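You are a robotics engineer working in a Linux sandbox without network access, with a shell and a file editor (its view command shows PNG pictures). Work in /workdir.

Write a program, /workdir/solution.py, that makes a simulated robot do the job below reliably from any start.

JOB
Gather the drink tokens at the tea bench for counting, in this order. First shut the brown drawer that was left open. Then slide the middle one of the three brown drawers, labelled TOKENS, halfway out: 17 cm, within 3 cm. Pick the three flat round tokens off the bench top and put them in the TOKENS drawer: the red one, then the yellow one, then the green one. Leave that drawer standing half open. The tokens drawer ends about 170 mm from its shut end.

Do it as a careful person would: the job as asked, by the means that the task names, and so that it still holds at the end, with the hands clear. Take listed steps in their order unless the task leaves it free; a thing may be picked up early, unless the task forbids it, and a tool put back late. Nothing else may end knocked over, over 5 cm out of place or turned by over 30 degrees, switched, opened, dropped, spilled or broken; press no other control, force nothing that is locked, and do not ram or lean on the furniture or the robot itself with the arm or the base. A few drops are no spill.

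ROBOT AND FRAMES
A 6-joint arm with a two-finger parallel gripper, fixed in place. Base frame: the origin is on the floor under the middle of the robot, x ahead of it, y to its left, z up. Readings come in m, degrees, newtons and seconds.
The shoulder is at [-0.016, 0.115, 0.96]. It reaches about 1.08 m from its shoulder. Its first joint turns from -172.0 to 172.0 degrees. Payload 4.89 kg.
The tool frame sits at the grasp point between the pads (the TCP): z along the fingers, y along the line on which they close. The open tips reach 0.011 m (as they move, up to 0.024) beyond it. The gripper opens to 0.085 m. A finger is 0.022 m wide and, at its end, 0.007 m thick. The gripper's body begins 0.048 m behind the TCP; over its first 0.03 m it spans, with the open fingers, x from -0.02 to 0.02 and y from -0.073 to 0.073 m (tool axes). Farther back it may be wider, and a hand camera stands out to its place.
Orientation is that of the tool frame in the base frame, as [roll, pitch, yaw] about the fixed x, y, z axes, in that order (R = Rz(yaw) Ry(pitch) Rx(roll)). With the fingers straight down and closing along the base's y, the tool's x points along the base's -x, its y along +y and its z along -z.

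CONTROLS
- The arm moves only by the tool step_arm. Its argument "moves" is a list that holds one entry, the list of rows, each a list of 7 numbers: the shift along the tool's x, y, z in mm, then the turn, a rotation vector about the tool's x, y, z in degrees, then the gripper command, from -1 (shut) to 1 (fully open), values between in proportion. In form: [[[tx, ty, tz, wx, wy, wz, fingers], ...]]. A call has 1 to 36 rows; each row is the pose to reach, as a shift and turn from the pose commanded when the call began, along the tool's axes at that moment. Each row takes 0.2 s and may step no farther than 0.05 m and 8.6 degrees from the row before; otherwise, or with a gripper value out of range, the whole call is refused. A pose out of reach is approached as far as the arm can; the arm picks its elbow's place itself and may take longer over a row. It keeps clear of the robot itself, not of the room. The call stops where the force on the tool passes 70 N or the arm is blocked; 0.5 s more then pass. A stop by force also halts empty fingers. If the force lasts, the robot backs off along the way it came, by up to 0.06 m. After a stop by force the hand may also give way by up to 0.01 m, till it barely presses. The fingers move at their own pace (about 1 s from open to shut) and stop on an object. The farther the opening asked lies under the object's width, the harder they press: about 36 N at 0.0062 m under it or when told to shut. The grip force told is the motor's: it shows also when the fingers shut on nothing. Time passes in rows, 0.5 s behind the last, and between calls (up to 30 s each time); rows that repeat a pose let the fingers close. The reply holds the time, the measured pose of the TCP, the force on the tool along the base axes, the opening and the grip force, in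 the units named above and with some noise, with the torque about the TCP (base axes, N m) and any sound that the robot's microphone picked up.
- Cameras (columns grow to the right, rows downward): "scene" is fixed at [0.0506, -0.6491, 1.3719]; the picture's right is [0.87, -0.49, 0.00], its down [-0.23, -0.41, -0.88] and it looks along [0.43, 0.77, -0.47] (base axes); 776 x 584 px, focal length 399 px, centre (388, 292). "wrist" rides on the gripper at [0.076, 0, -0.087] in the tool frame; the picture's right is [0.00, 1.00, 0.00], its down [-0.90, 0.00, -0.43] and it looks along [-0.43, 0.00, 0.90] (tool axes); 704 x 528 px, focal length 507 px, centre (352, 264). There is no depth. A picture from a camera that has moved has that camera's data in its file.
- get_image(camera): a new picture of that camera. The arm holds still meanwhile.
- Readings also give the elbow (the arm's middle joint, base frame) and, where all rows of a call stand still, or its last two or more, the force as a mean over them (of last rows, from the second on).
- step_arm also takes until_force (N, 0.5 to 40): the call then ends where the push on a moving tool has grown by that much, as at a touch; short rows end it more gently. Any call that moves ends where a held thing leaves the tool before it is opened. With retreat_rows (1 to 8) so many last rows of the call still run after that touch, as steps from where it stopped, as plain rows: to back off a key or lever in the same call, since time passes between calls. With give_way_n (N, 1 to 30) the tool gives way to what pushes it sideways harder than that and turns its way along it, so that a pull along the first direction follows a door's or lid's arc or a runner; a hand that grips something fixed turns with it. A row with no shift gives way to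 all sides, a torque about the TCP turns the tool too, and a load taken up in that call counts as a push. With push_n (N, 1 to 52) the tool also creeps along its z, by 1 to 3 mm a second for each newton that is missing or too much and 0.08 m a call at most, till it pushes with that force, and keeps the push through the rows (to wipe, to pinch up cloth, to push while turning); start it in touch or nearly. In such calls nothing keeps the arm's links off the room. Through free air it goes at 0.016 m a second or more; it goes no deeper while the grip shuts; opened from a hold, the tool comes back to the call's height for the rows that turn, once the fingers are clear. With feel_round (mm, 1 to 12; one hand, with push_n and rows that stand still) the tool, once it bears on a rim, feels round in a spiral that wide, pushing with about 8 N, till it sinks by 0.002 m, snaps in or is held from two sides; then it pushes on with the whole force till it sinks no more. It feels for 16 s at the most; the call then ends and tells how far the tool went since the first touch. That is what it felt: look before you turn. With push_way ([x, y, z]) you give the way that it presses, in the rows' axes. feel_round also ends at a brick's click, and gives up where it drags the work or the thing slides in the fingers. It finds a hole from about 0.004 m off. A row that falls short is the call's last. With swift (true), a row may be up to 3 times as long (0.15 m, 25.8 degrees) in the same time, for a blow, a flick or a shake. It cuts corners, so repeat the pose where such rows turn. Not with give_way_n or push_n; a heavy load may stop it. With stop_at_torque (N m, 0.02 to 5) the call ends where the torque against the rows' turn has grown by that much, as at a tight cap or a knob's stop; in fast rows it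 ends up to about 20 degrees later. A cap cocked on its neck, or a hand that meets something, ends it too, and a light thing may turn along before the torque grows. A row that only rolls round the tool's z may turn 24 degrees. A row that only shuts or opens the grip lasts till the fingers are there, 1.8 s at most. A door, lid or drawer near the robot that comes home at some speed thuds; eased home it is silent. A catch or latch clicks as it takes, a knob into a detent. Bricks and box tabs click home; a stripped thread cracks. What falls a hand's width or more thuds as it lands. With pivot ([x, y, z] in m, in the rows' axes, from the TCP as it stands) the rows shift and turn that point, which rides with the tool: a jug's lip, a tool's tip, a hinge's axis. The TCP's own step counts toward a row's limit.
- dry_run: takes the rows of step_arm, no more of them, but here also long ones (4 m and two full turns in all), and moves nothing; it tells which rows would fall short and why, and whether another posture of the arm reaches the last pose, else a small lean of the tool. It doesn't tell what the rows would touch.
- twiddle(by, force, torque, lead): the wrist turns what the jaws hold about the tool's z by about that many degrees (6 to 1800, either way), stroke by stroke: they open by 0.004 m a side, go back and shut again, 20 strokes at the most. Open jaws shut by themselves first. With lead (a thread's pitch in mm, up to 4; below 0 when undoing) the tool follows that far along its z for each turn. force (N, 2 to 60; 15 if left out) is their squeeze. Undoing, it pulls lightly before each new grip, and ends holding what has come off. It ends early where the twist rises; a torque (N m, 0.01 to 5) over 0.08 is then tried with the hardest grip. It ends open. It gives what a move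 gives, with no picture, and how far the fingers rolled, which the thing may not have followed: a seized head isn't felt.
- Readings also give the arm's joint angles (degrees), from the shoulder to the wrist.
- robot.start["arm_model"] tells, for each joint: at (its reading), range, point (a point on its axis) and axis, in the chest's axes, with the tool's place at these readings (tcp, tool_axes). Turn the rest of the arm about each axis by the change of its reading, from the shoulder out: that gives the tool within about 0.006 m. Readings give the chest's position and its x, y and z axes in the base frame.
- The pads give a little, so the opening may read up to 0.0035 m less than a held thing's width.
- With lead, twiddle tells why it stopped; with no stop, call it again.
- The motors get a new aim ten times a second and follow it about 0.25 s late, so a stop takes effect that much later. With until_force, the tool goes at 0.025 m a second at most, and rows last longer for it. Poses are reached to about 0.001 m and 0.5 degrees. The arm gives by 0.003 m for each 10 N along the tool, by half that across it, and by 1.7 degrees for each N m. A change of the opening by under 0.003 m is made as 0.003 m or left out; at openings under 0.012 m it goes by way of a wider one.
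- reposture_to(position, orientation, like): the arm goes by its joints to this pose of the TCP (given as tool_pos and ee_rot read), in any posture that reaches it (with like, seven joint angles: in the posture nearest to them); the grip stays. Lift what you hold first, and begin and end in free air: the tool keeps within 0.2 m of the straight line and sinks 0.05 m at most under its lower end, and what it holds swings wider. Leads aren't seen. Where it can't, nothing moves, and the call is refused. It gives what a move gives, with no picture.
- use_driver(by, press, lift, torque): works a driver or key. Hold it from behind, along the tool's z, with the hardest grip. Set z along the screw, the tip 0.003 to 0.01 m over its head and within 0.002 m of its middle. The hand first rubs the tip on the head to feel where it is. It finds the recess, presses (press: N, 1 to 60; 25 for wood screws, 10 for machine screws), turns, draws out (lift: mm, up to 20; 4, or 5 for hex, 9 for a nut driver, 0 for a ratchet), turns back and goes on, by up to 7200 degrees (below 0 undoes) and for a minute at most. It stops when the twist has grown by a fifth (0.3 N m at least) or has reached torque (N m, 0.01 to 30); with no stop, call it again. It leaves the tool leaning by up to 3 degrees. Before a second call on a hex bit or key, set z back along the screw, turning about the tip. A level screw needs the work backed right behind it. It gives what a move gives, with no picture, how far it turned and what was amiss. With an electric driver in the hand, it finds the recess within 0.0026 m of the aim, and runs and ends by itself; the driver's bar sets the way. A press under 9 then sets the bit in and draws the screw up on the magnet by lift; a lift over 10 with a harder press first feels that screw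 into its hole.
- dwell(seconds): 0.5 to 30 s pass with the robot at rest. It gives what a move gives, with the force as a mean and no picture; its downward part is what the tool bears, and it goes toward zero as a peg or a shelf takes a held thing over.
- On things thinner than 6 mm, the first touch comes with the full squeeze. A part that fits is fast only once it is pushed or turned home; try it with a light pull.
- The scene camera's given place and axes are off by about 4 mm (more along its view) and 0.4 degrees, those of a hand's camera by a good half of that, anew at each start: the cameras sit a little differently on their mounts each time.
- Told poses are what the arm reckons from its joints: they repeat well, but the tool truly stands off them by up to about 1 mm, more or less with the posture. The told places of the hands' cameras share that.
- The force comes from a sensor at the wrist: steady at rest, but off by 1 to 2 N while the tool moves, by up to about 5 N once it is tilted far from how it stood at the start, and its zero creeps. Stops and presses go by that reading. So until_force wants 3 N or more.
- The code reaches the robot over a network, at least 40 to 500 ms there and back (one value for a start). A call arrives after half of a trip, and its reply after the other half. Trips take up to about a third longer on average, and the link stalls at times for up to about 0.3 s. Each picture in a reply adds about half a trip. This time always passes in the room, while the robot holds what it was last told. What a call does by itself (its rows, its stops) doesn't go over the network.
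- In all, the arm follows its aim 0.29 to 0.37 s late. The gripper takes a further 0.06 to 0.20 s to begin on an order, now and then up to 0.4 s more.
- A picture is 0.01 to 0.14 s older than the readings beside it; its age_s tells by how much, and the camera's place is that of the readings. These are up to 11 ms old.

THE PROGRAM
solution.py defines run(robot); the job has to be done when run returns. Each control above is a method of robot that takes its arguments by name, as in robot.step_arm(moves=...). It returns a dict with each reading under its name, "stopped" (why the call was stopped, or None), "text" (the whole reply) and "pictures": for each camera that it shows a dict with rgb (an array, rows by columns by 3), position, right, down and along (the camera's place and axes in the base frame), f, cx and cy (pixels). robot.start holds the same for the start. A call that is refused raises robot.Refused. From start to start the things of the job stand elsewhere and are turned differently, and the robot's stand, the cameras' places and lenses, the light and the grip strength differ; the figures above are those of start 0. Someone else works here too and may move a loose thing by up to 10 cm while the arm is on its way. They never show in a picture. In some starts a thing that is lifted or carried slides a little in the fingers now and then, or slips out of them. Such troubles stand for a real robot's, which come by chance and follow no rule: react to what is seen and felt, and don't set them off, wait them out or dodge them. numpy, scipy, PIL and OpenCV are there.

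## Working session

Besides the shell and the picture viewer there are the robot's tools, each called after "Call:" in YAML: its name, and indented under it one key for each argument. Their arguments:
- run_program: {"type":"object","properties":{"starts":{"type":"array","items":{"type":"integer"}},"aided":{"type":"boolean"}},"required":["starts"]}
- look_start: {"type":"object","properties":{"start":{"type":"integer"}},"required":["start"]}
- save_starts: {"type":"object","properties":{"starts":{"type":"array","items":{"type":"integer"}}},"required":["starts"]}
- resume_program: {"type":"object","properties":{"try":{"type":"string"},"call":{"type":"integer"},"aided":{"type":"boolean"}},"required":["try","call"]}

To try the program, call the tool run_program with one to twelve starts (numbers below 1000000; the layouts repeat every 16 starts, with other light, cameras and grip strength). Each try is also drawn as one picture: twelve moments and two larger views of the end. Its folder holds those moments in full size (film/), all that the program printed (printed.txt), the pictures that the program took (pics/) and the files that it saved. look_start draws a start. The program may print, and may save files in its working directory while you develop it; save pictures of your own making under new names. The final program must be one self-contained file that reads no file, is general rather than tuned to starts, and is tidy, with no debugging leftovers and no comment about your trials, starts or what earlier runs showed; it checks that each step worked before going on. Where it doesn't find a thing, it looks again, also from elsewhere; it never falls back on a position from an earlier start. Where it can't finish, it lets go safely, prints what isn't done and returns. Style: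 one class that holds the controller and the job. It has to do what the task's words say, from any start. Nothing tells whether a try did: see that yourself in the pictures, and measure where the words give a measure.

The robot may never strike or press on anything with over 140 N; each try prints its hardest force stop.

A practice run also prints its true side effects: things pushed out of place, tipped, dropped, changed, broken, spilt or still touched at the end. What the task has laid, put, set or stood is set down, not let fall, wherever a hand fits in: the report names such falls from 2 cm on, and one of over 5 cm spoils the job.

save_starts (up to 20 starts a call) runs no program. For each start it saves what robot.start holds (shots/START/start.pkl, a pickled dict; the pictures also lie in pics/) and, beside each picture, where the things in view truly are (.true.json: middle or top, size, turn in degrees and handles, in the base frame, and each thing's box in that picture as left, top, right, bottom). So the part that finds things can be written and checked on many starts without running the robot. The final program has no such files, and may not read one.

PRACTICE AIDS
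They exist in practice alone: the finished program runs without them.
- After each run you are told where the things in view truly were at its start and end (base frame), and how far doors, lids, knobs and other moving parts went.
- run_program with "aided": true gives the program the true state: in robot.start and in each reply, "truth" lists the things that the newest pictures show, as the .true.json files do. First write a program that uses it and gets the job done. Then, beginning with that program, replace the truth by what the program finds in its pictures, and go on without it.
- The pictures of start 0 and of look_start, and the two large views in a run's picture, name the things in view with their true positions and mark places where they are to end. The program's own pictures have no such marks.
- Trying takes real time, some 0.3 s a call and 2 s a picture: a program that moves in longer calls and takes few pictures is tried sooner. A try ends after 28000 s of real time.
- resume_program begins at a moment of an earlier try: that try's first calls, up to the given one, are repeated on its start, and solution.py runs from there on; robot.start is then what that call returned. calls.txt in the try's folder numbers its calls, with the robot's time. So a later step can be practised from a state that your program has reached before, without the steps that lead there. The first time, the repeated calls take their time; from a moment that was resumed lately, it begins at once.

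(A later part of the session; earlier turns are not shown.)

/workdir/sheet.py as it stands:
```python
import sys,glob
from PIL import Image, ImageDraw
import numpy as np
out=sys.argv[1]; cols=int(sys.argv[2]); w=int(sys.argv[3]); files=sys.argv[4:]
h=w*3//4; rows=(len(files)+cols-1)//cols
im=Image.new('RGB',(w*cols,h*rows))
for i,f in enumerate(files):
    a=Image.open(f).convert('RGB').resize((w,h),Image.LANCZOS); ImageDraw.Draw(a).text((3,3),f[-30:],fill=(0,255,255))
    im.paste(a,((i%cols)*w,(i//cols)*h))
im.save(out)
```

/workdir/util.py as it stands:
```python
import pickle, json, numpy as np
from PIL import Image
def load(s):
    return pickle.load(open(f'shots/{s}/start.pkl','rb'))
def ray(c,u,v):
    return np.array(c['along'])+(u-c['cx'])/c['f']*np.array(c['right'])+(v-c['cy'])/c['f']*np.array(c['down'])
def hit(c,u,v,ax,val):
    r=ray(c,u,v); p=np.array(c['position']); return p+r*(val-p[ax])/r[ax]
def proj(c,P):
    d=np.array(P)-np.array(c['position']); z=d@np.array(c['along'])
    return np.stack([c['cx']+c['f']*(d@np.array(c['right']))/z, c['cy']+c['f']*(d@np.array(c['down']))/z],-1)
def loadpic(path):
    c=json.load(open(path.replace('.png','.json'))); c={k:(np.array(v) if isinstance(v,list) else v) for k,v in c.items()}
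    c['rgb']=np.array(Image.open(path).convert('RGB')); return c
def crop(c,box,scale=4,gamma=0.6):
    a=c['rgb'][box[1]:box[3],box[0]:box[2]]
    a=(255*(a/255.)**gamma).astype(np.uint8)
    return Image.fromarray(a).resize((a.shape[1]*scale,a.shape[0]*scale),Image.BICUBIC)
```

Call:
resume_program:
  try: "006_start7"
  call: 45
  aided: true

```text
start 7: the program ran to its end; ended at 85 s after 7 calls; force stops 0; side effects: none; picture: runs/007_start7/film.png
truly, at the start (base frame, m): spoons drawer middle [0.678, 0.271, 0.764], slid to 0.15 (shut 0.0, open 0.336); tokens drawer middle [0.828, -0.18, 0.764], slid to 0.0 (shut 0.0, open 0.336); drink token middle [0.694, 0.004, 0.922], turned 50.0 degrees; drink token middle [0.758, -0.128, 0.922], turned 40.0 degrees; drink token middle [0.707, -0.303, 0.922], turned 86.0 degrees
truly, at the end (base frame, m): spoons drawer middle [0.828, 0.271, 0.764], slid to 0.0 (shut 0.0, open 0.336); tokens drawer middle [0.643, -0.18, 0.764], slid to 0.1855 (shut 0.0, open 0.336); drink token middle [0.692, -0.029, 0.922], turned 54.0 degrees; inside of the tokens drawer top [0.688, -0.18, 0.725], turned 0.0 degrees; drink token middle [0.758, -0.128, 0.922], turned 40.0 degrees; drink token middle [0.707, -0.303, 0.922], turned 86.0 degrees; drink token middle [0.673, -0.099, 0.727], turned -118.0 degrees; drink token middle [0.671, -0.166, 0.727], turned -119.0 degrees; drink token middle [0.629, -0.1, 0.727], turned 146.0 degrees; drink token middle [0.632, -0.171, 0.727], turned -106.0 degrees; drink token middle [0.673, -0.061, 0.727], turned 79.0 degrees; drink token middle [0.672, -0.211, 0.727], turned 174.0 degrees; drink token middle [0.628, -0.06, 0.727], turned -167.0 degrees;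 drink token middle [0.631, -0.213, 0.727], turned 139.0 degrees; drink token middle [0.587, -0.102, 0.727], turned -178.0 degrees; drink token middle [0.591, -0.056, 0.727], turned 24.0 degrees
truly, parts that move: spoons drawer slides from 0 (shut) to 336 (open) mm: 150 at the start, -0 to 150.2 on the way, 0 at the end; tokens drawer slides from 0 (shut) to 336 (open) mm: 0 at the start, 0 to 185.5 on the way, 185.5 at the end; coffee cupboard door turns from 0 (shut) to 110 (open) degrees: 0 at the start, 0 to 0 on the way, 0 at the end; tea cupboard door turns from 0 (shut) to 110 (open) degrees: 0 at the start, 0 to 0 on the way, 0 at the end
start 78.2 [0.6938 0.0041 0.9418] rel [-0.2 -0.1 19.8] 0.0504 [0.0, -0.2, 1.1] stopped in row 7: the force on the tool changed by as much as was asked; the commanded pose now lies on the row's line, as far along as the tool got
shut 80.4 [0.6942 0.0038 0.9445] rel [ 0.3  0.2 22.5] 0.0317 [-1.6, -0.9, 6.5] None
lifted 82.5 [0.694  0.0039 0.9574] rel [ 0.   0.1 22.4] 0.0317 [0.2, -0.1, -0.5] None
carried 84.8 [ 0.6834 -0.1305  0.9579] rel [-70.9 -23.7  35.7] 0.0 [-0.2, 0.7, -0.4] stopped in row 5: the held thing left the tool; the commanded pose is now the measured one
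```

```bash
cd /workdir && python3 sheet.py /tmp/a.png 5 400 $(for s in 1 2 4 6 8; do ls runs/006_start$s/pics/*_wrist.png | sed -n 2,6p; done)
```

```text
(no output)
```

View /tmp/a.png

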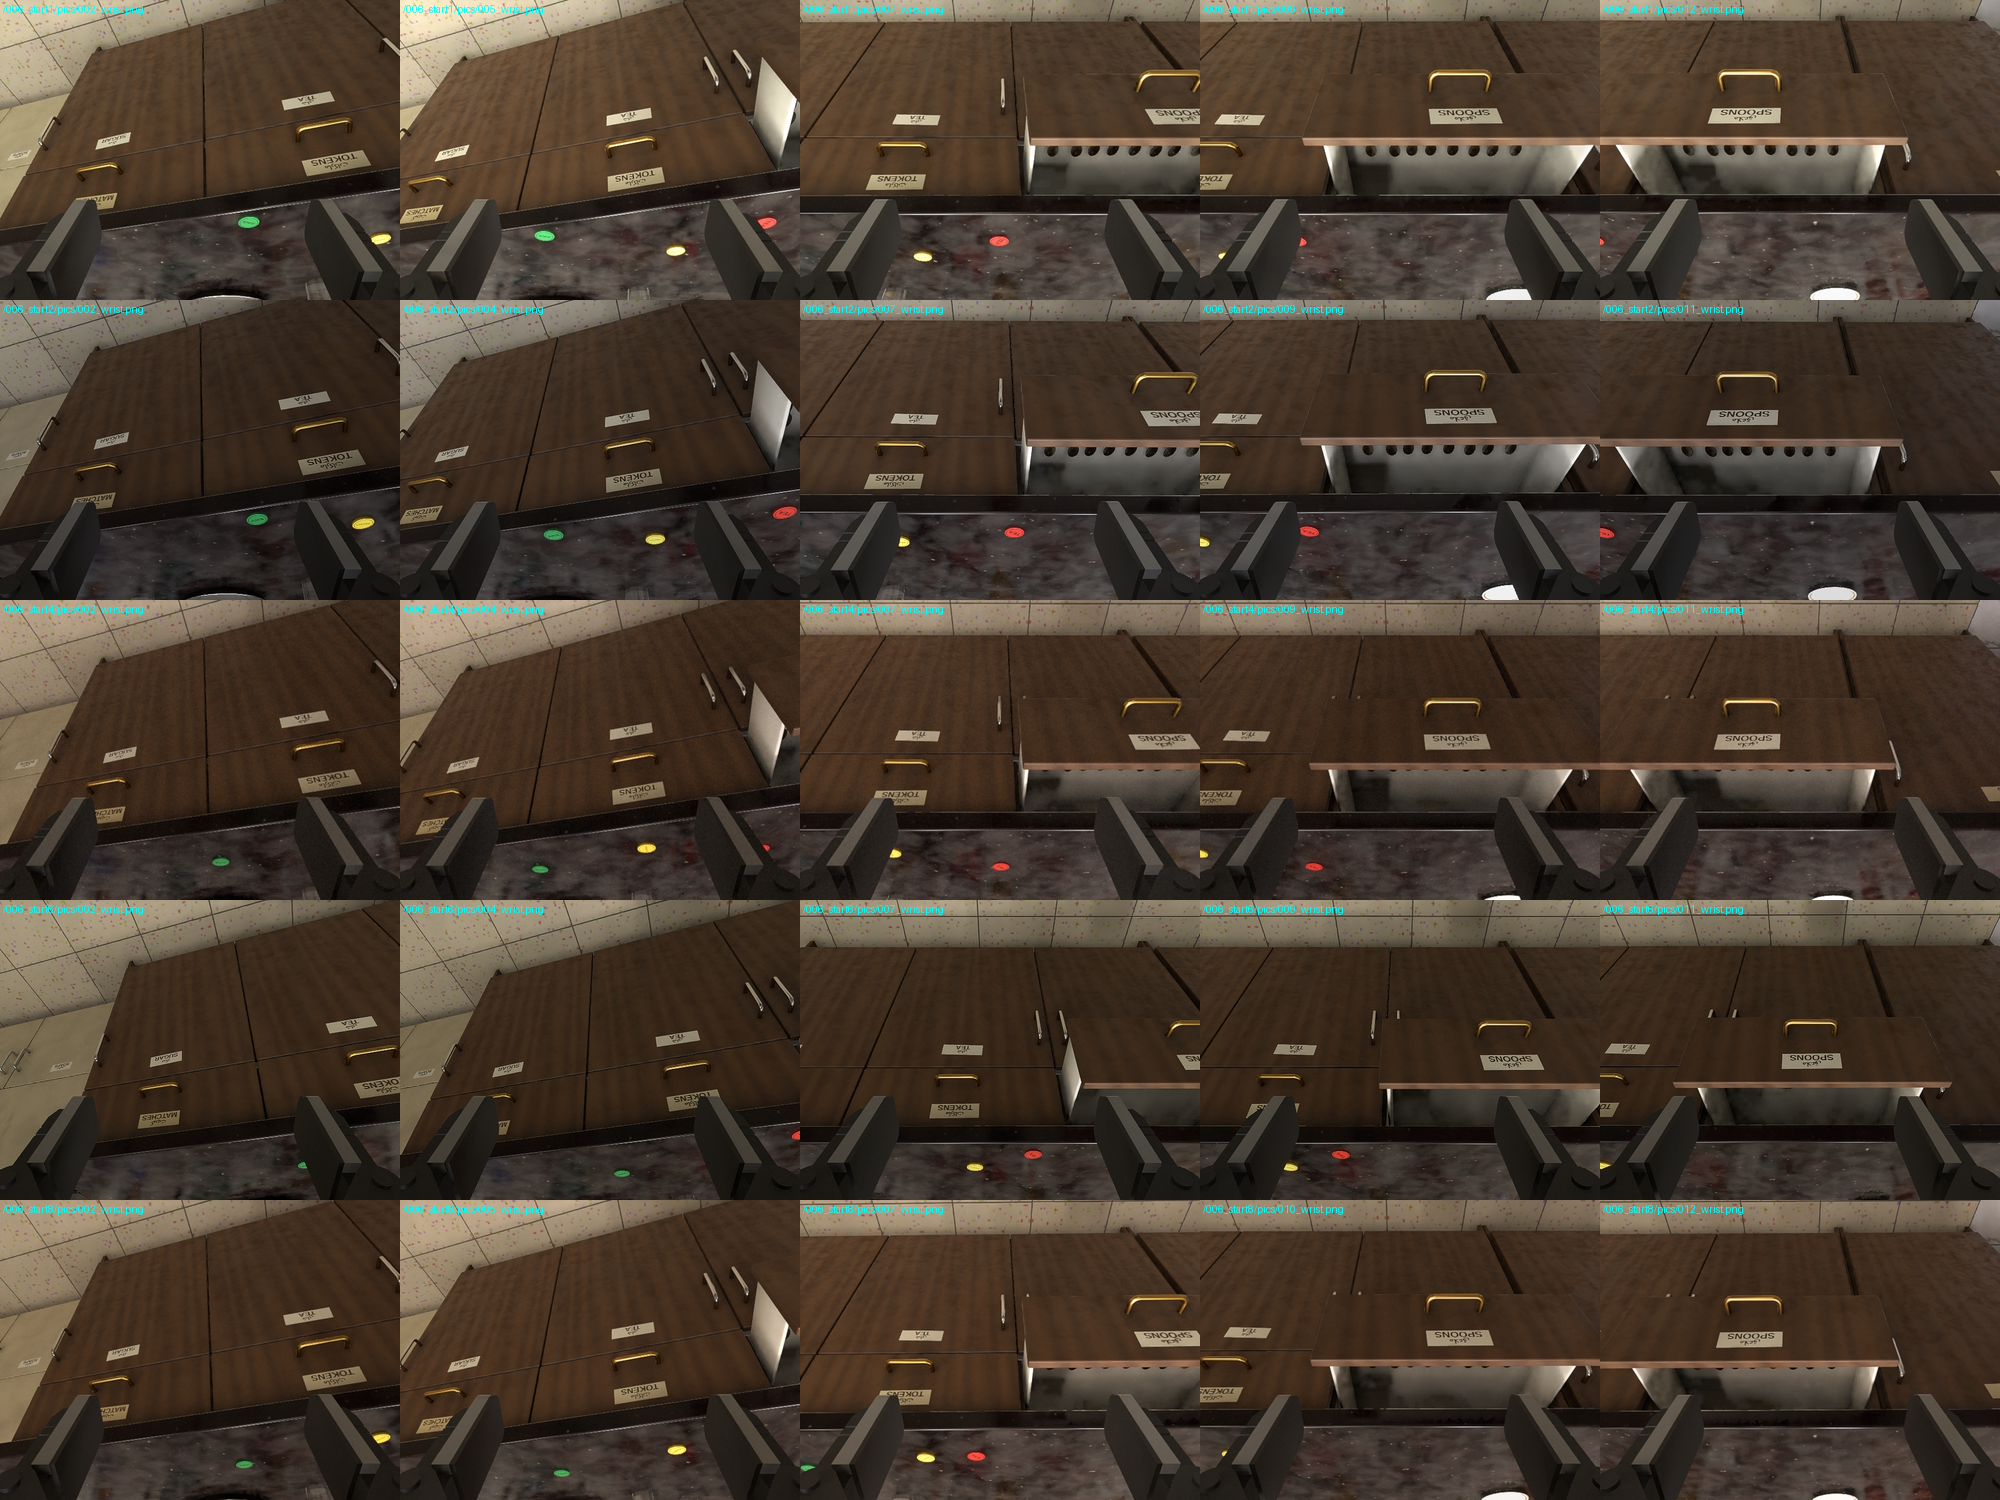

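```bash
cd /workdir && cat > data.py <<'E'
import json,glob,numpy as np
from util import *
def run6(s):
    L=json.load(open(f'runs/006_start{s}/log.json'))
    pics=sorted(glob.glob(f'runs/006_start{s}/pics/*_wrist.png'))[1:]
    out=[]
    for l,p in zip(L,pics):
        c=loadpic(p); c['tag']=l['tag']; c['truth']=l['truth']; c['path']=p; out.append(c)
    return out
E
cat > /tmp/b.py <<'E'
from data import *
import cv2
rows=[]
for s,idx in ((1,(0,1,3,5)),(2,(0,2,6,7)),(6,(0,2,5,7)),(7,(1,3,7,8)),(3,(1,3,6,8))):
    P=run6(s); r=[]
    for i in idx:
        a=cv2.GaussianBlur(P[i]['rgb'].astype(np.float32),(0,0),1.0)
        y=a[...,1]-a[...,2]
        ratio=np.log((a[...,1]+8)/(a[...,2]+8))
        k=cv2.getStructuringElement(cv2.MORPH_RECT,(41,41))
        bg=cv2.medianBlur(np.clip(ratio*150+60,0,255).astype(np.uint8),61).astype(np.float32)
        d=np.clip(ratio*150+60-bg,0,255)
        im=np.stack([np.clip(ratio*200,0,255),np.clip(d*3,0,255),np.clip(y*3,0,255)],-1).astype(np.uint8)
        r.append(cv2.resize(im,(500,375),interpolation=cv2.INTER_AREA))
    rows.append(np.hstack(r))
Image.fromarray(np.vstack(rows)).save('/tmp/b.png')
E
PYTHONPATH=. python3 /tmp/b.py
```

```text
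Traceback (most recent call last):
  File "/tmp/b.py", line 2, in <module>
    import cv2
ModuleNotFoundError: No module named 'cv2'
```

View /tmp/b.png

```text
The path /tmp/b.png does not exist. Please provide a valid path.
```

```bash
cd /workdir && python3 -c "import scipy,numpy,PIL;print(scipy.__version__,numpy.__version__,PIL.__version__)"; nproc; cat > /tmp/b.py <<'E'
from data import *
from scipy import ndimage as ndi
rows=[]
for s,idx in ((1,(0,1,3,5)),(2,(0,2,6,7)),(6,(0,2,5,7)),(7,(1,3,7,8)),(3,(1,3,6,8))):
    P=run6(s); r=[]
    for i in idx:
        a=ndi.gaussian_filter(P[i]['rgb'].astype(np.float32),(1,1,0))
        y=a[...,1]-a[...,2]
        ratio=np.log((a[...,1]+8)/(a[...,2]+8))
        bg=ndi.zoom(ndi.median_filter(ratio[4::8,4::8],9),8,order=1)
        d=ratio-bg
        im=np.stack([np.clip(ratio*200,0,255),np.clip(d*450,0,255),np.clip(y*3,0,255)],-1).astype(np.uint8)
        r.append(np.array(Image.fromarray(im).resize((500,375))))
    rows.append(np.hstack(r))
Image.fromarray(np.vstack(rows)).save('/tmp/b.png')
E
PYTHONPATH=. python3 /tmp/b.py
```

```text
1.16.1 2.3.5 12.3.0
2
```

View /tmp/b.png

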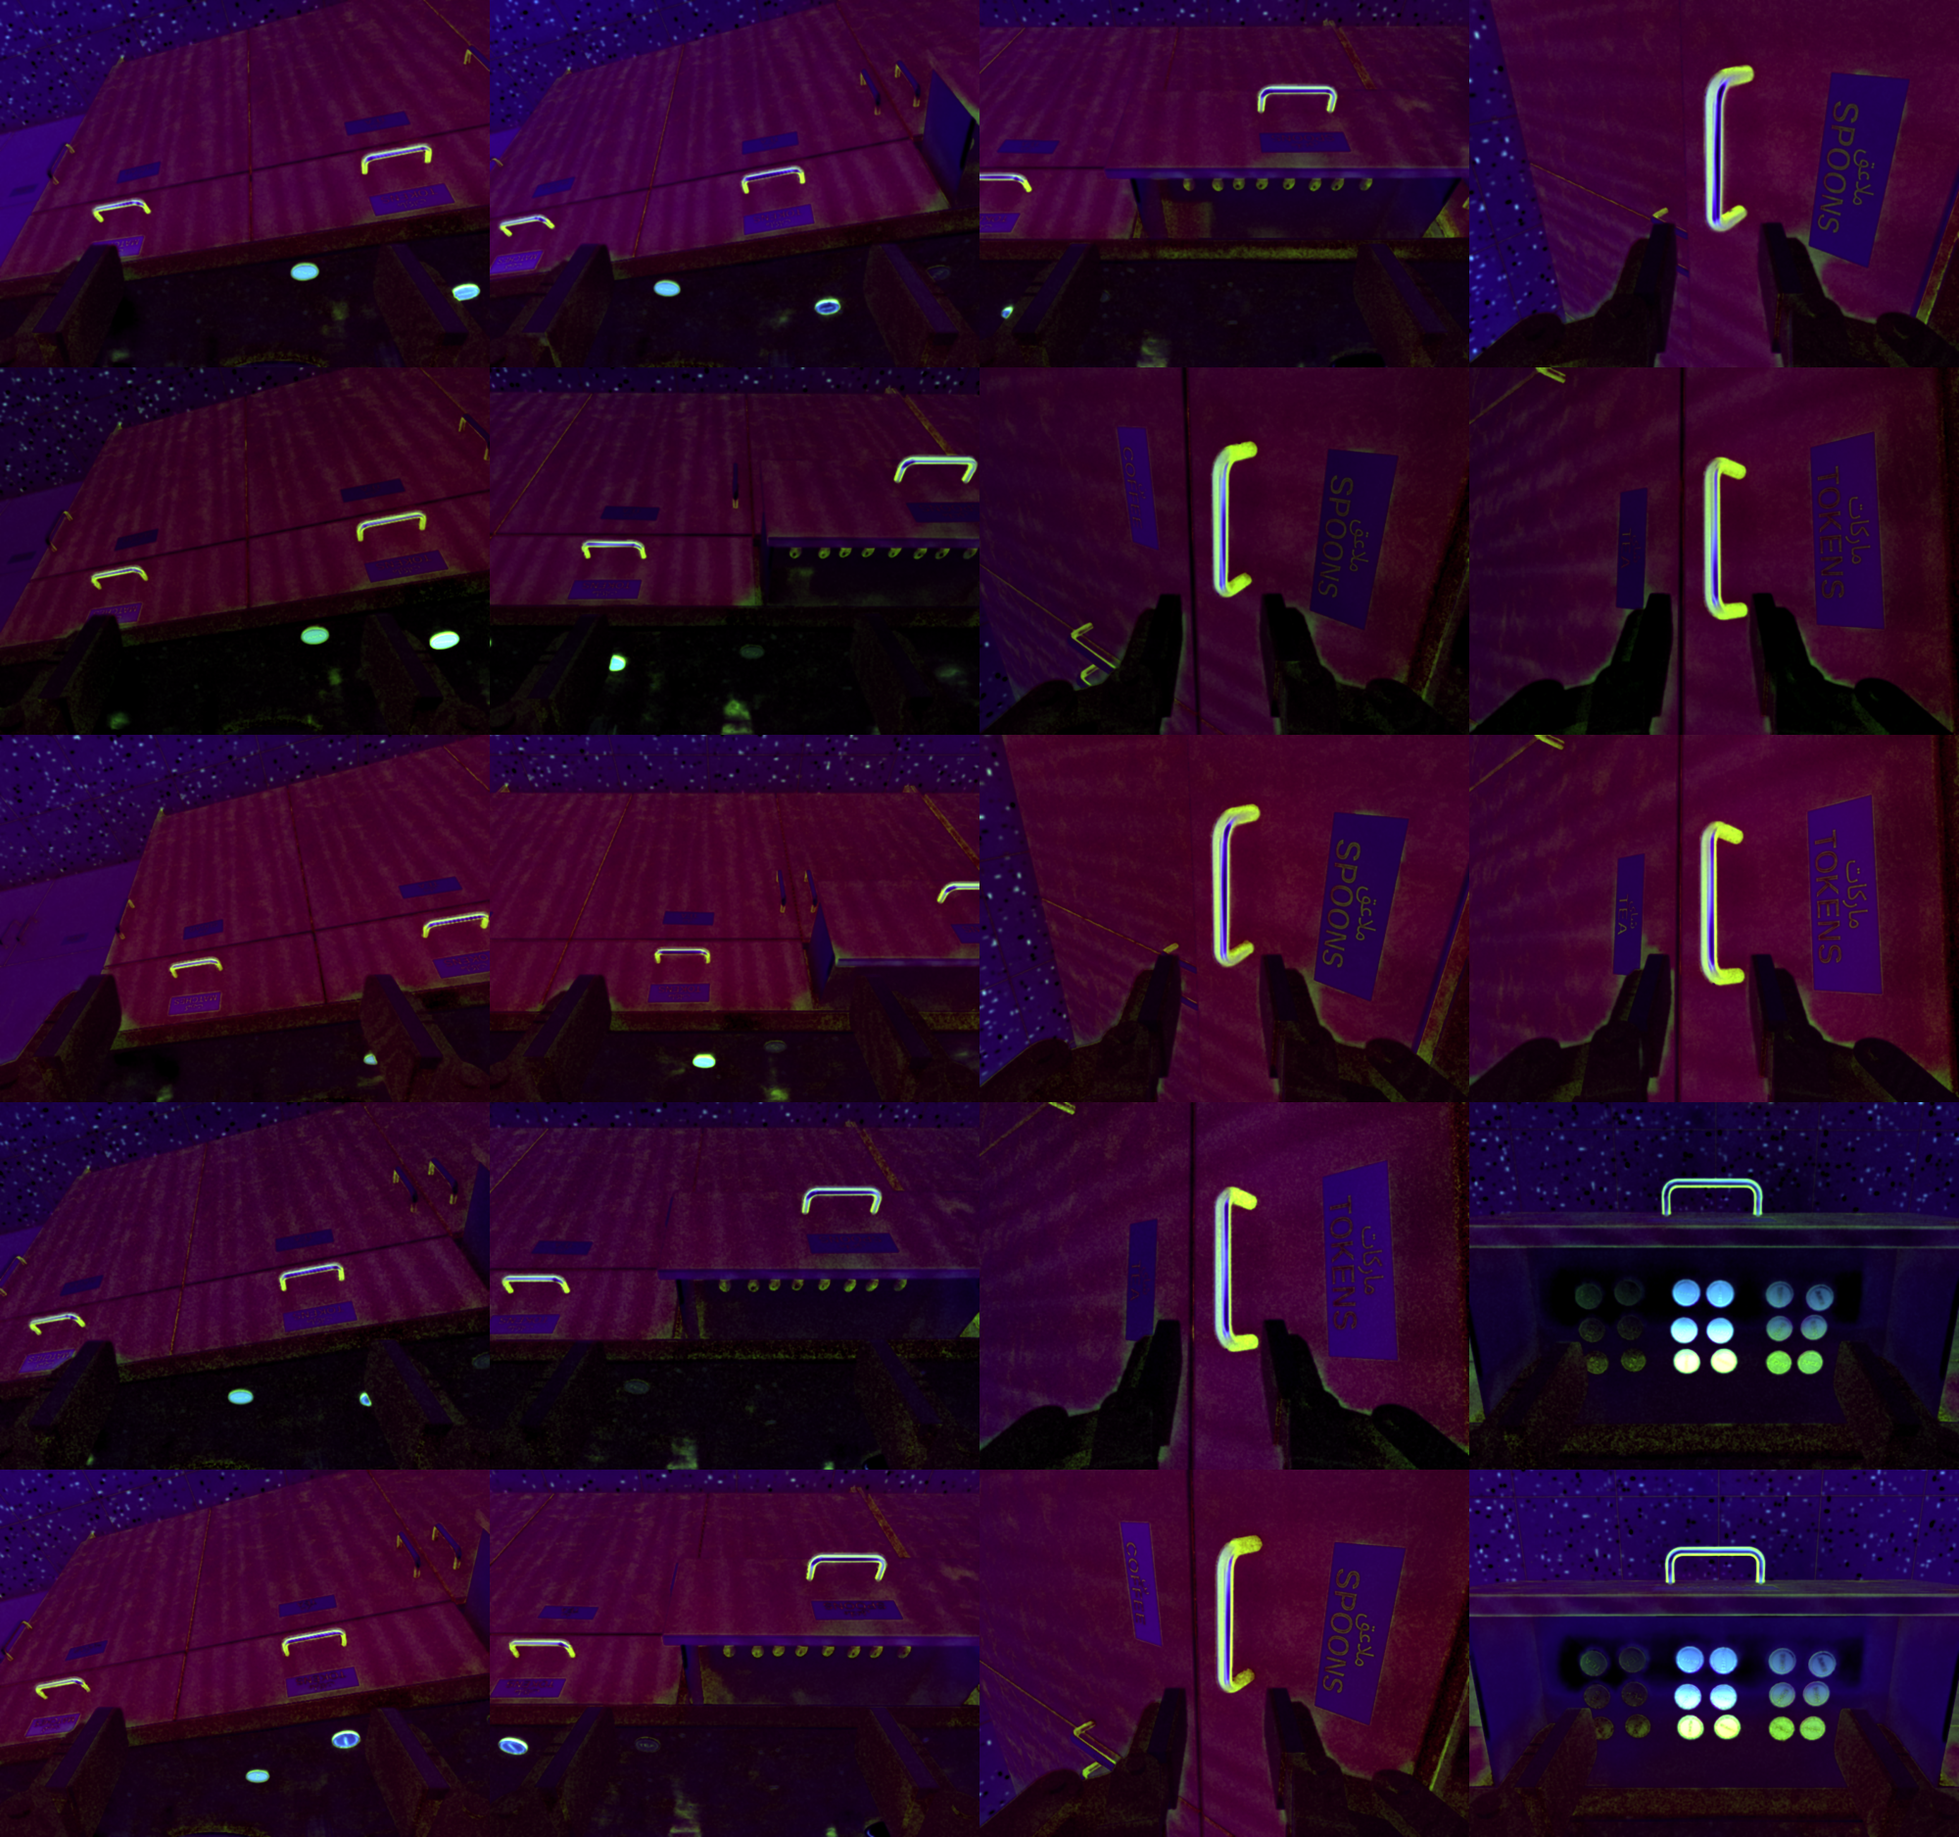

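```bash
cd /workdir && cat > vis1.py <<'E'
import numpy as np
from scipy import ndimage
from scipy.optimize import least_squares
def turn(axis, degrees):
    from scipy.spatial.transform import Rotation
    return Rotation.from_euler(axis, degrees, degrees=True).as_matrix()
def project(view, points):
    d = np.asarray(points) - view["position"]
    depth = d @ view["along"]
    return (view["cx"] + view["f"] * (d @ view["right"]) / depth,
            view["cy"] + view["f"] * (d @ view["down"]) / depth, depth)
def sight(view, u, v):
    return view["along"] + (u - view["cx"]) / view["f"] * view["right"] + (v - view["cy"]) / view["f"] * view["down"]
def make_bow(half=0.045, bend=0.012, leg=0.028):
    a = np.linspace(0, np.pi/2, 9)
    side = np.vstack([np.c_[np.zeros(14), np.linspace(0, half-bend, 14, endpoint=False)],
                      np.c_[bend*(1-np.cos(a)), half-bend+bend*np.sin(a)],
                      np.c_[np.linspace(bend, leg, 8)[1:], np.full(7, half)]])
    pts = np.vstack([side[:0:-1]*[1,-1], side])
    return np.c_[pts, np.zeros(len(pts))]
BOW = make_bow(); RADIUS = 0.005
def brass_blobs(view):
    rgb = ndimage.gaussian_filter(view["rgb"].astype(float), (1, 1, 0)) + 8
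    warmth = np.log(rgb[..., 1] / rgb[..., 2])
    around = ndimage.zoom(ndimage.median_filter(warmth[4::8, 4::8], 11), 8, order=1)
    mask = warmth - around > 0.22
    mask = ndimage.binary_closing(mask, iterations=3)
    labels, _ = ndimage.label(ndimage.binary_fill_holes(mask))
    blobs = []
    for k, box in enumerate(ndimage.find_objects(labels), 1):
        size = max(b.stop - b.start for b in box)
        cut = any(b.start < 5 or b.stop > n - 5 for b, n in zip(box, mask.shape))
        if size < 40 or cut: continue
        own = labels == k
        near = ndimage.binary_dilation(own, iterations=6)
        v, u = np.nonzero(near)
        step = len(u) // 1500 + 1
        blobs.append(dict(view=view, u=u[::step] + 0.5, v=v[::step] + 0.5, inside=own[v, u][::step].astype(float)))
    return blobs
def outline(place, blob, bow=None, radius=None):
    bow = BOW if bow is None else bow; radius = RADIUS if radius is None else radius
    u, v, depth = project(blob["view"], place[:3] + bow @ turn("z", place[3]).T)
    within = blob["view"]["f"] * radius / depth - np.hypot(blob["u"][:, None] - u, blob["v"][:, None] - v)
    return np.clip(0.5 + within.max(axis=1) / 4, 0, 1)
def overlap(place, blob):
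    o = outline(place, blob) > 0.5; i = blob['inside'] > 0.5
    return (o & i).sum() / (o | i).sum()
def fit(blobs, guess):
    r = least_squares(lambda p: np.concatenate([outline(p, b) - b["inside"] for b in blobs]), guess, x_scale=[0.002]*3+[2], diff_step=None, max_nfev=40)
    return r.x
def first_guess(blob):
    view = blob['view']; w = blob['inside']
    ray = sight(view, np.average(blob['u'], weights=w), np.average(blob['v'], weights=w))
    mid = BOW.mean(axis=0)
    guesses = [np.append(view['position'] + d * ray - mid, 0) for d in np.geomspace(0.12, 1.0, 45)]
    def size_err(g):
        u, v, _ = project(view, g[:3] + BOW)
        return abs(np.var(u)+np.var(v) - np.var(blob['u'][w>0]) - np.var(blob['v'][w>0]))
    return min(guesses, key=size_err)
E
cat > /tmp/c.py <<'E'
from data import *
from vis1 import *
import time
for s in (1,2,6,7):
    P=run6(s)
    T={t['name']:t for t in load(s)['truth']} if 'truth' in load(s) else None
    H=[h for c in P[:5] for t in c['truth'] if 'handles' in t and 'drawer' in t['name'] for h in t['handles']]
    print('start',s,np.unique(np.array(H),axis=0).tolist())
    for i,c in enumerate(P[:9]):
        t0=time.time()
        for b in brass_blobs(c):
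            g=first_guess(b); p=fit([b],g)
            print('  ',i,c['tag'],np.round(g[:3],3),np.round(p,4),round(overlap(p,b),2),round(time.time()-t0,1))
E
PYTHONPATH=. python3 /tmp/c.py
```

```text
start 1 [[0.5, 0.221, 0.762], [0.65, -0.23, 0.762]]
   0 survey [ 0.666 -0.221  0.751] [ 0.6517 -0.226   0.7659 -0.3648] 0.92 0.1
   0 survey [ 0.646 -0.67   0.772] [ 0.6542 -0.6795  0.7633 -0.2367] 0.93 0.1
   0 survey [ 1.169 -0.418  0.633] [ 1.4021 -0.4359  0.4948  0.4541] 0.23 0.3
   0 survey [1.326 0.013 0.675] [ 0.5382 -0.2638  1.036  21.8816] 0.7 0.4
   1 survey [ 0.644 -0.219  0.773] [ 0.6554 -0.2252  0.7603 -2.3976] 0.7 0.1
   1 survey [ 0.645 -0.664  0.773] [ 0.6585 -0.6852  0.7591  0.3079] 0.93 0.1
   2 survey [ 0.677 -0.239  0.738] [ 0.653  -0.2275  0.7634  1.1161] 0.9 0.1
   3 survey [0.499 0.223 0.767] [ 0.5008  0.2251  0.7651 -0.4036] 0.95 0.1
   4 survey [0.499 0.225 0.767] [0.5015 0.2245 0.7647 0.3828] 0.95 0.1
   5 pre spoons [0.51  0.226 0.756] [0.4997 0.2226 0.7646 0.0878] 0.97 0.1
   6 post spoons [0.663 0.224 0.753] [0.6498 0.2224 0.7642 0.029 ] 0.96 0.1
   6 post spoons [ 0.804 -0.249  0.292] [ 1.521  -1.5045 -1.0134 19.138 ] 0.13 0.2
   7 pre tokens [ 0.657 -0.231  0.758] [ 0.6507 -0.23    0.7644 -0.4368] 0.97 0.1
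   8 over [ 0.468 -0.227  0.76 ] [ 0.4681 -0.2263  0.7618 -0.1489] 0.9 0.1
start 2 [[0.5, 0.221, 0.762], [0.65, -0.23, 0.762]]
   0 survey [ 0.664 -0.233  0.752] [ 0.6567 -0.2353  0.7599 -0.2819] 0.93 0.1
   0 survey [ 0.662 -0.693  0.753] [ 0.6575 -0.6922  0.7582  0.0322] 0.89 0.1
   0 survey [ 1.17  -0.394  0.629] [  0.502   -0.3283   1.0321 -29.3248] 0.69 0.3
   0 survey [ 1.275 -0.043  0.639] [ 0.5195 -0.3205  1.0378 27.5097] 0.72 0.4
   1 survey [ 0.679 -0.238  0.735] [ 0.6556 -0.236   0.7606 -0.5071] 0.9 0.1
   1 survey [ 0.642 -0.67   0.774] [ 0.654  -0.6896  0.7621  0.1856] 0.89 0.1
   2 survey [ 0.658 -0.238  0.758] [ 0.6563 -0.2365  0.7604  0.5157] 0.9 0.1
   3 survey [0.512 0.219 0.75 ] [ 0.5069  0.2172  0.759  -0.3181] 0.94 0.1
   4 survey [0.511 0.214 0.751] [0.5052 0.216  0.7621 0.2536] 0.93 0.1
   5 pre spoons [0.514 0.216 0.749] [ 0.5005  0.2149  0.7595 -0.062 ] 0.97 0.1
   6 post spoons [0.658 0.219 0.753] [ 0.6512  0.2147  0.7593 -0.2382] 0.96 0.1
   6 post spoons [ 0.698 -0.057  0.458] [ 0.7246 -0.1155  0.3771 -1.6707] 0.22 0.2
   7 pre tokens [ 0.662 -0.235  0.75 ] [ 0.6527 -0.2348  0.7584 -0.732 ] 0.97 0.1
   8 over [ 0.47  -0.234  0.761] [ 0.4701 -0.2339  0.757  -0.1585] 0.89 0.1
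   8 over [ 0.588 -0.07   0.116] [ 0.747   0.1452 -1.1097  0.6966] 0.19 0.2
   8 over [ 0.757 -0.311  0.162] [ 0.8408 -0.3349 -0.126   0.2802] 0.18 0.3
   8 over [ 0.76  -0.215  0.163] [ 0.5314 -0.2692  0.9707 27.2862] 0.7 0.4
start 6 [[0.6, 0.321, 0.762], [0.75, -0.13, 0.762]]
   0 survey [ 0.794 -0.599  0.722] [ 0.7563 -0.5831  0.755  -0.3246] 0.85 0.1
   1 survey [ 0.788 -0.124  0.729] [ 0.7504 -0.1281  0.761  -1.1078] 0.88 0.1
   1 survey [ 0.977 -0.722  0.572] [ 0.7669 -0.5538  0.7488 -9.7946] 0.56 0.2
   2 survey [ 0.721 -0.121  0.784] [ 0.7607 -0.1299  0.75   -1.2179] 0.57 0.1
   3 survey [0.594 0.318 0.769] [ 0.6017  0.3242  0.7602 -1.8565] 0.79 0.1
   3 survey [ 0.792 -0.153  0.724] [ 0.7556 -0.1318  0.7553  0.1264] 0.78 0.1
   4 survey [0.628 0.323 0.728] [ 0.6023  0.3232  0.7598 -0.7758] 0.85 0.1
   5 pre spoons [0.614 0.323 0.748] [ 0.5999  0.3211  0.7601 -0.1101] 0.96 0.1
   6 post spoons [0.759 0.325 0.752] [0.7507 0.3203 0.7591 0.3286] 0.94 0.1
   6 post spoons [ 0.843 -0.018  0.364] [ 0.8603 -0.0599  0.3023 -2.9199] 0.22 0.3
   7 pre tokens [ 0.753 -0.13   0.756] [ 0.7509 -0.1287  0.7594 -0.6676] 0.96 0.1
   7 pre tokens [ 1.479 -0.358  0.523] [  1.8239  -0.4336   0.3819 -17.0136] 0.04 0.2
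   8 over [ 0.566 -0.129  0.76 ] [ 0.5655 -0.1292  0.7573 -0.1118] 0.95 0.1
   8 over [ 0.849 -0.107  0.16 ] [ 0.6131 -0.1267  0.977   8.1065] 0.71 0.2
start 7 [[0.5, 0.271, 0.762], [0.65, -0.18, 0.762]]
   0 survey [ 0.668 -0.173  0.743] [ 0.6499 -0.1828  0.7618  0.4361] 0.93 0.1
   0 survey [ 0.666 -0.644  0.746] [ 0.6493 -0.6348  0.7644  0.4108] 0.91 0.1
   1 survey [ 0.664 -0.181  0.747] [ 0.6497 -0.1824  0.7623 -0.155 ] 0.92 0.1
   1 survey [ 0.647 -0.63   0.767] [ 0.6511 -0.6377  0.7627  0.2149] 0.91 0.1
   2 survey [ 0.619 -0.172  0.795] [ 0.654  -0.1849  0.7583  0.3597] 0.65 0.1
   3 survey [0.496 0.267 0.768] [ 0.5001  0.2705  0.7629 -0.2077] 0.95 0.1
   3 survey [ 0.656 -0.186  0.757] [ 0.6492 -0.1816  0.7647  0.8148] 0.91 0.1
   4 survey [0.509 0.268 0.747] [0.4999 0.2701 0.7628 0.3171] 0.94 0.1
   5 pre spoons [0.507 0.277 0.754] [ 0.4994  0.2727  0.7611 -0.1685] 0.97 0.1
   6 post spoons [0.661 0.275 0.751] [ 0.6492  0.2724  0.7609 -0.1357] 0.96 0.1
   6 post spoons [ 0.729 -0.054  0.385] [  0.7936  -0.1624   0.2185 -23.1193] 0.21 0.3
   6 post spoons [0.971 0.004 0.889] [  1.0569  -0.0578   0.8899 -27.3097] 0.68 0.4
   7 pre tokens [ 0.652 -0.181  0.758] [ 0.6493 -0.1796  0.7614 -0.9869] 0.94 0.1
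   8 over [ 0.464 -0.181  0.759] [ 0.4641 -0.182   0.7606  0.068 ] 0.92 0.1
   8 over [ 0.748 -0.258  0.159] [ 0.5158 -0.214   0.9725  7.7817] 0.71 0.2
```

```bash
cd /workdir && cat hand.py slot.py dp2.py
```

```text
import numpy as np, itertools
from scipy.spatial.transform import Rotation as Rot
def box(c,h,R=np.eye(3)):
    return np.array([np.array(c)+R@(np.array(s)*h) for s in itertools.product((-1,1),repeat=3)])
def cyl(r,z0,z1,n=24):
    t=np.linspace(0,2*np.pi,n,endpoint=False)
    return np.concatenate([np.c_[r*np.cos(t),r*np.sin(t),np.full(n,z)] for z in (z0,z1)])
def hand(gap):
    """convex parts in tool frame"""
    Z=0.1384
    qs=np.linspace(0,0.8,200); g=2*(0.0132+0.055*np.cos(qs)-0.0375*np.sin(qs)-0.0189-0.0066)
    q=np.interp(-gap,-g,qs)
    K=np.array([0.0306+0.0315*np.cos(q)+0.0038*np.sin(q),0.0549+0.0315*np.sin(q)-0.0038*np.cos(q)-Z])
    F=np.array([0.0132+0.055*np.cos(q)-0.0375*np.sin(q),0.0609+0.055*np.sin(q)+0.0375*np.cos(q)-Z])
    P={}
    t=np.linspace(0,2*np.pi,12,endpoint=False)
    def link(pts,r,hx,s):
        return np.array([[x,s*(p[0]+r*np.cos(a)),p[1]+r*np.sin(a)] for p in pts for a in t for x in (-hx,hx)])
    for s in (-1,1):
        P[f'coupler{s}']=link([K,F+[0.0,0]],0.0065,0.0135,s)
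        P[f'driver{s}']=link([K,[0.0306,0.0549-Z]],0.0065,0.008,s)
        P[f'spring{s}']=link([[0.0132,0.0609-Z],F+[-0.018,0.0065]],0.006,0.0195,s)
        P[f'pad{s}']=box([0,s*(gap/2+0.0036),F[1]+0.01352+0.01875],[0.011,0.0036,0.01875])
        P[f'foll{s}']=link([F,F+[-0.018,0.0065],F+[-0.014,0.028]],0.006,0.0135,s)
    P['body']=cyl(0.0375,-0.145,-0.088)
    P['wrist']=cyl(0.039,-0.29,-0.145)
    P['palm']=box([0,0,-0.077],[0.015,0.042,0.012])
    al=np.array([-0.43,0,0.903]); dn=np.array([-0.903,0,-0.43]); Rc=np.c_[[0,1,0],dn,al]
    P['cam']=box(np.array([0.076,0,-0.087])-0.012*al,[0.0125,0.0115,0.012],Rc)
    P['bracket']=np.concatenate([box([0.036,0,-0.122],[0.002,0.005,0.004]),box([0.078,0,-0.101],[0.002,0.005,0.004])])
    P['box']=box([-0.0465,0,-0.097],[0.0105,0.016,0.02])
    P['plug']=box([-0.04,0,-0.168],[0.006,0.005,0.005])
    return P
from hand import *; from base import rot, DOWN
from scipy.spatial import ConvexHull
H=hand(0.036)
def outline(R):
    pts=[]
    for V in H.values():
        Q=(V@R.T)[:,[0,2]]; h=Q[ConvexHull(Q).vertices]
        for a,b in zip(h,np.roll(h,-1,0)):
            n=int(np.linalg.norm(b-a)/0.001)+1
            pts.append(a+(b-a)*np.arange(n)[:,None]/n)
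    return np.concatenate(pts)
def sd(P,x0,x1,z0,z1):
    dx=np.maximum(x0-P[...,0],P[...,0]-x1); dz=np.maximum(z0-P[...,1],P[...,1]-z1)
    return (np.hypot(np.maximum(dx,0),np.maximum(dz,0))+np.minimum(np.maximum(dx,dz),0)).min(-1)
def clear(O,xs,z,d):
    P=O[None]+np.stack([xs,np.full_like(xs,z)],-1)[:,None]
    # x relative to bench edge
    f=sd(P,-0.5,0.056-d,0.6,0.876); b=np.minimum(sd(P,0,0.6,0.884,0.92),sd(P,0.036,0.6,0.86,0.92))
    return f,b
if __name__=='__main__':
  xs=np.arange(-0.12,0.0,0.001); zs=np.arange(0.90,0.744,-0.005)
  for d in (0.17,0.18,0.19):
    for lean in (-10,-5,0,5,10):
        out=[]
        for th in (30,40,45,50,55,60,70,90,110,120,125,130,135,140,150):
            O=outline(rot('y',-lean)@rot('z',th)@DOWN)
            C=np.array([np.minimum(*clear(O,xs,z,d)) for z in zs])
            out.append(f'{th}:{C.max(1).min()*1000:.0f}/{C.min(0).max()*1000:.0f}')
        print(d,lean,' '.join(out))
import sys
src=open('dp.py').read().split('def best')[0].replace('ths=np.arange(25,156,5); leans=np.arange(-15,16,3)','ths=np.arange(0,76,2.5); leans=np.array([-4,0,4])').replace('zs=np.arange(0.88,','zs=np.arange(0.92,').replace('0.0015','0.001')
exec(src)
for j,le in enumerate(leans):
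    print('lean',le)
    for k,z in enumerate(zs):
        c=C[k,:,j]; b=c.max(1); 
        if le==0 or k%3==0: print(f'{z:.3f}',' '.join(f'{ths[i]:.0f}:{b[i]*1000:.0f}@{-xs[c[i].argmax()]*1000:.0f}' for i in range(8,len(ths),2)))
```

```bash
cd /workdir && python3 sheet.py /tmp/a.png 5 400 $(for s in 1 2 3 5 6; do ls runs/006_start$s/pics/*_wrist.png | sed -n '11,15p'; done)
```

```text
(no output)
```

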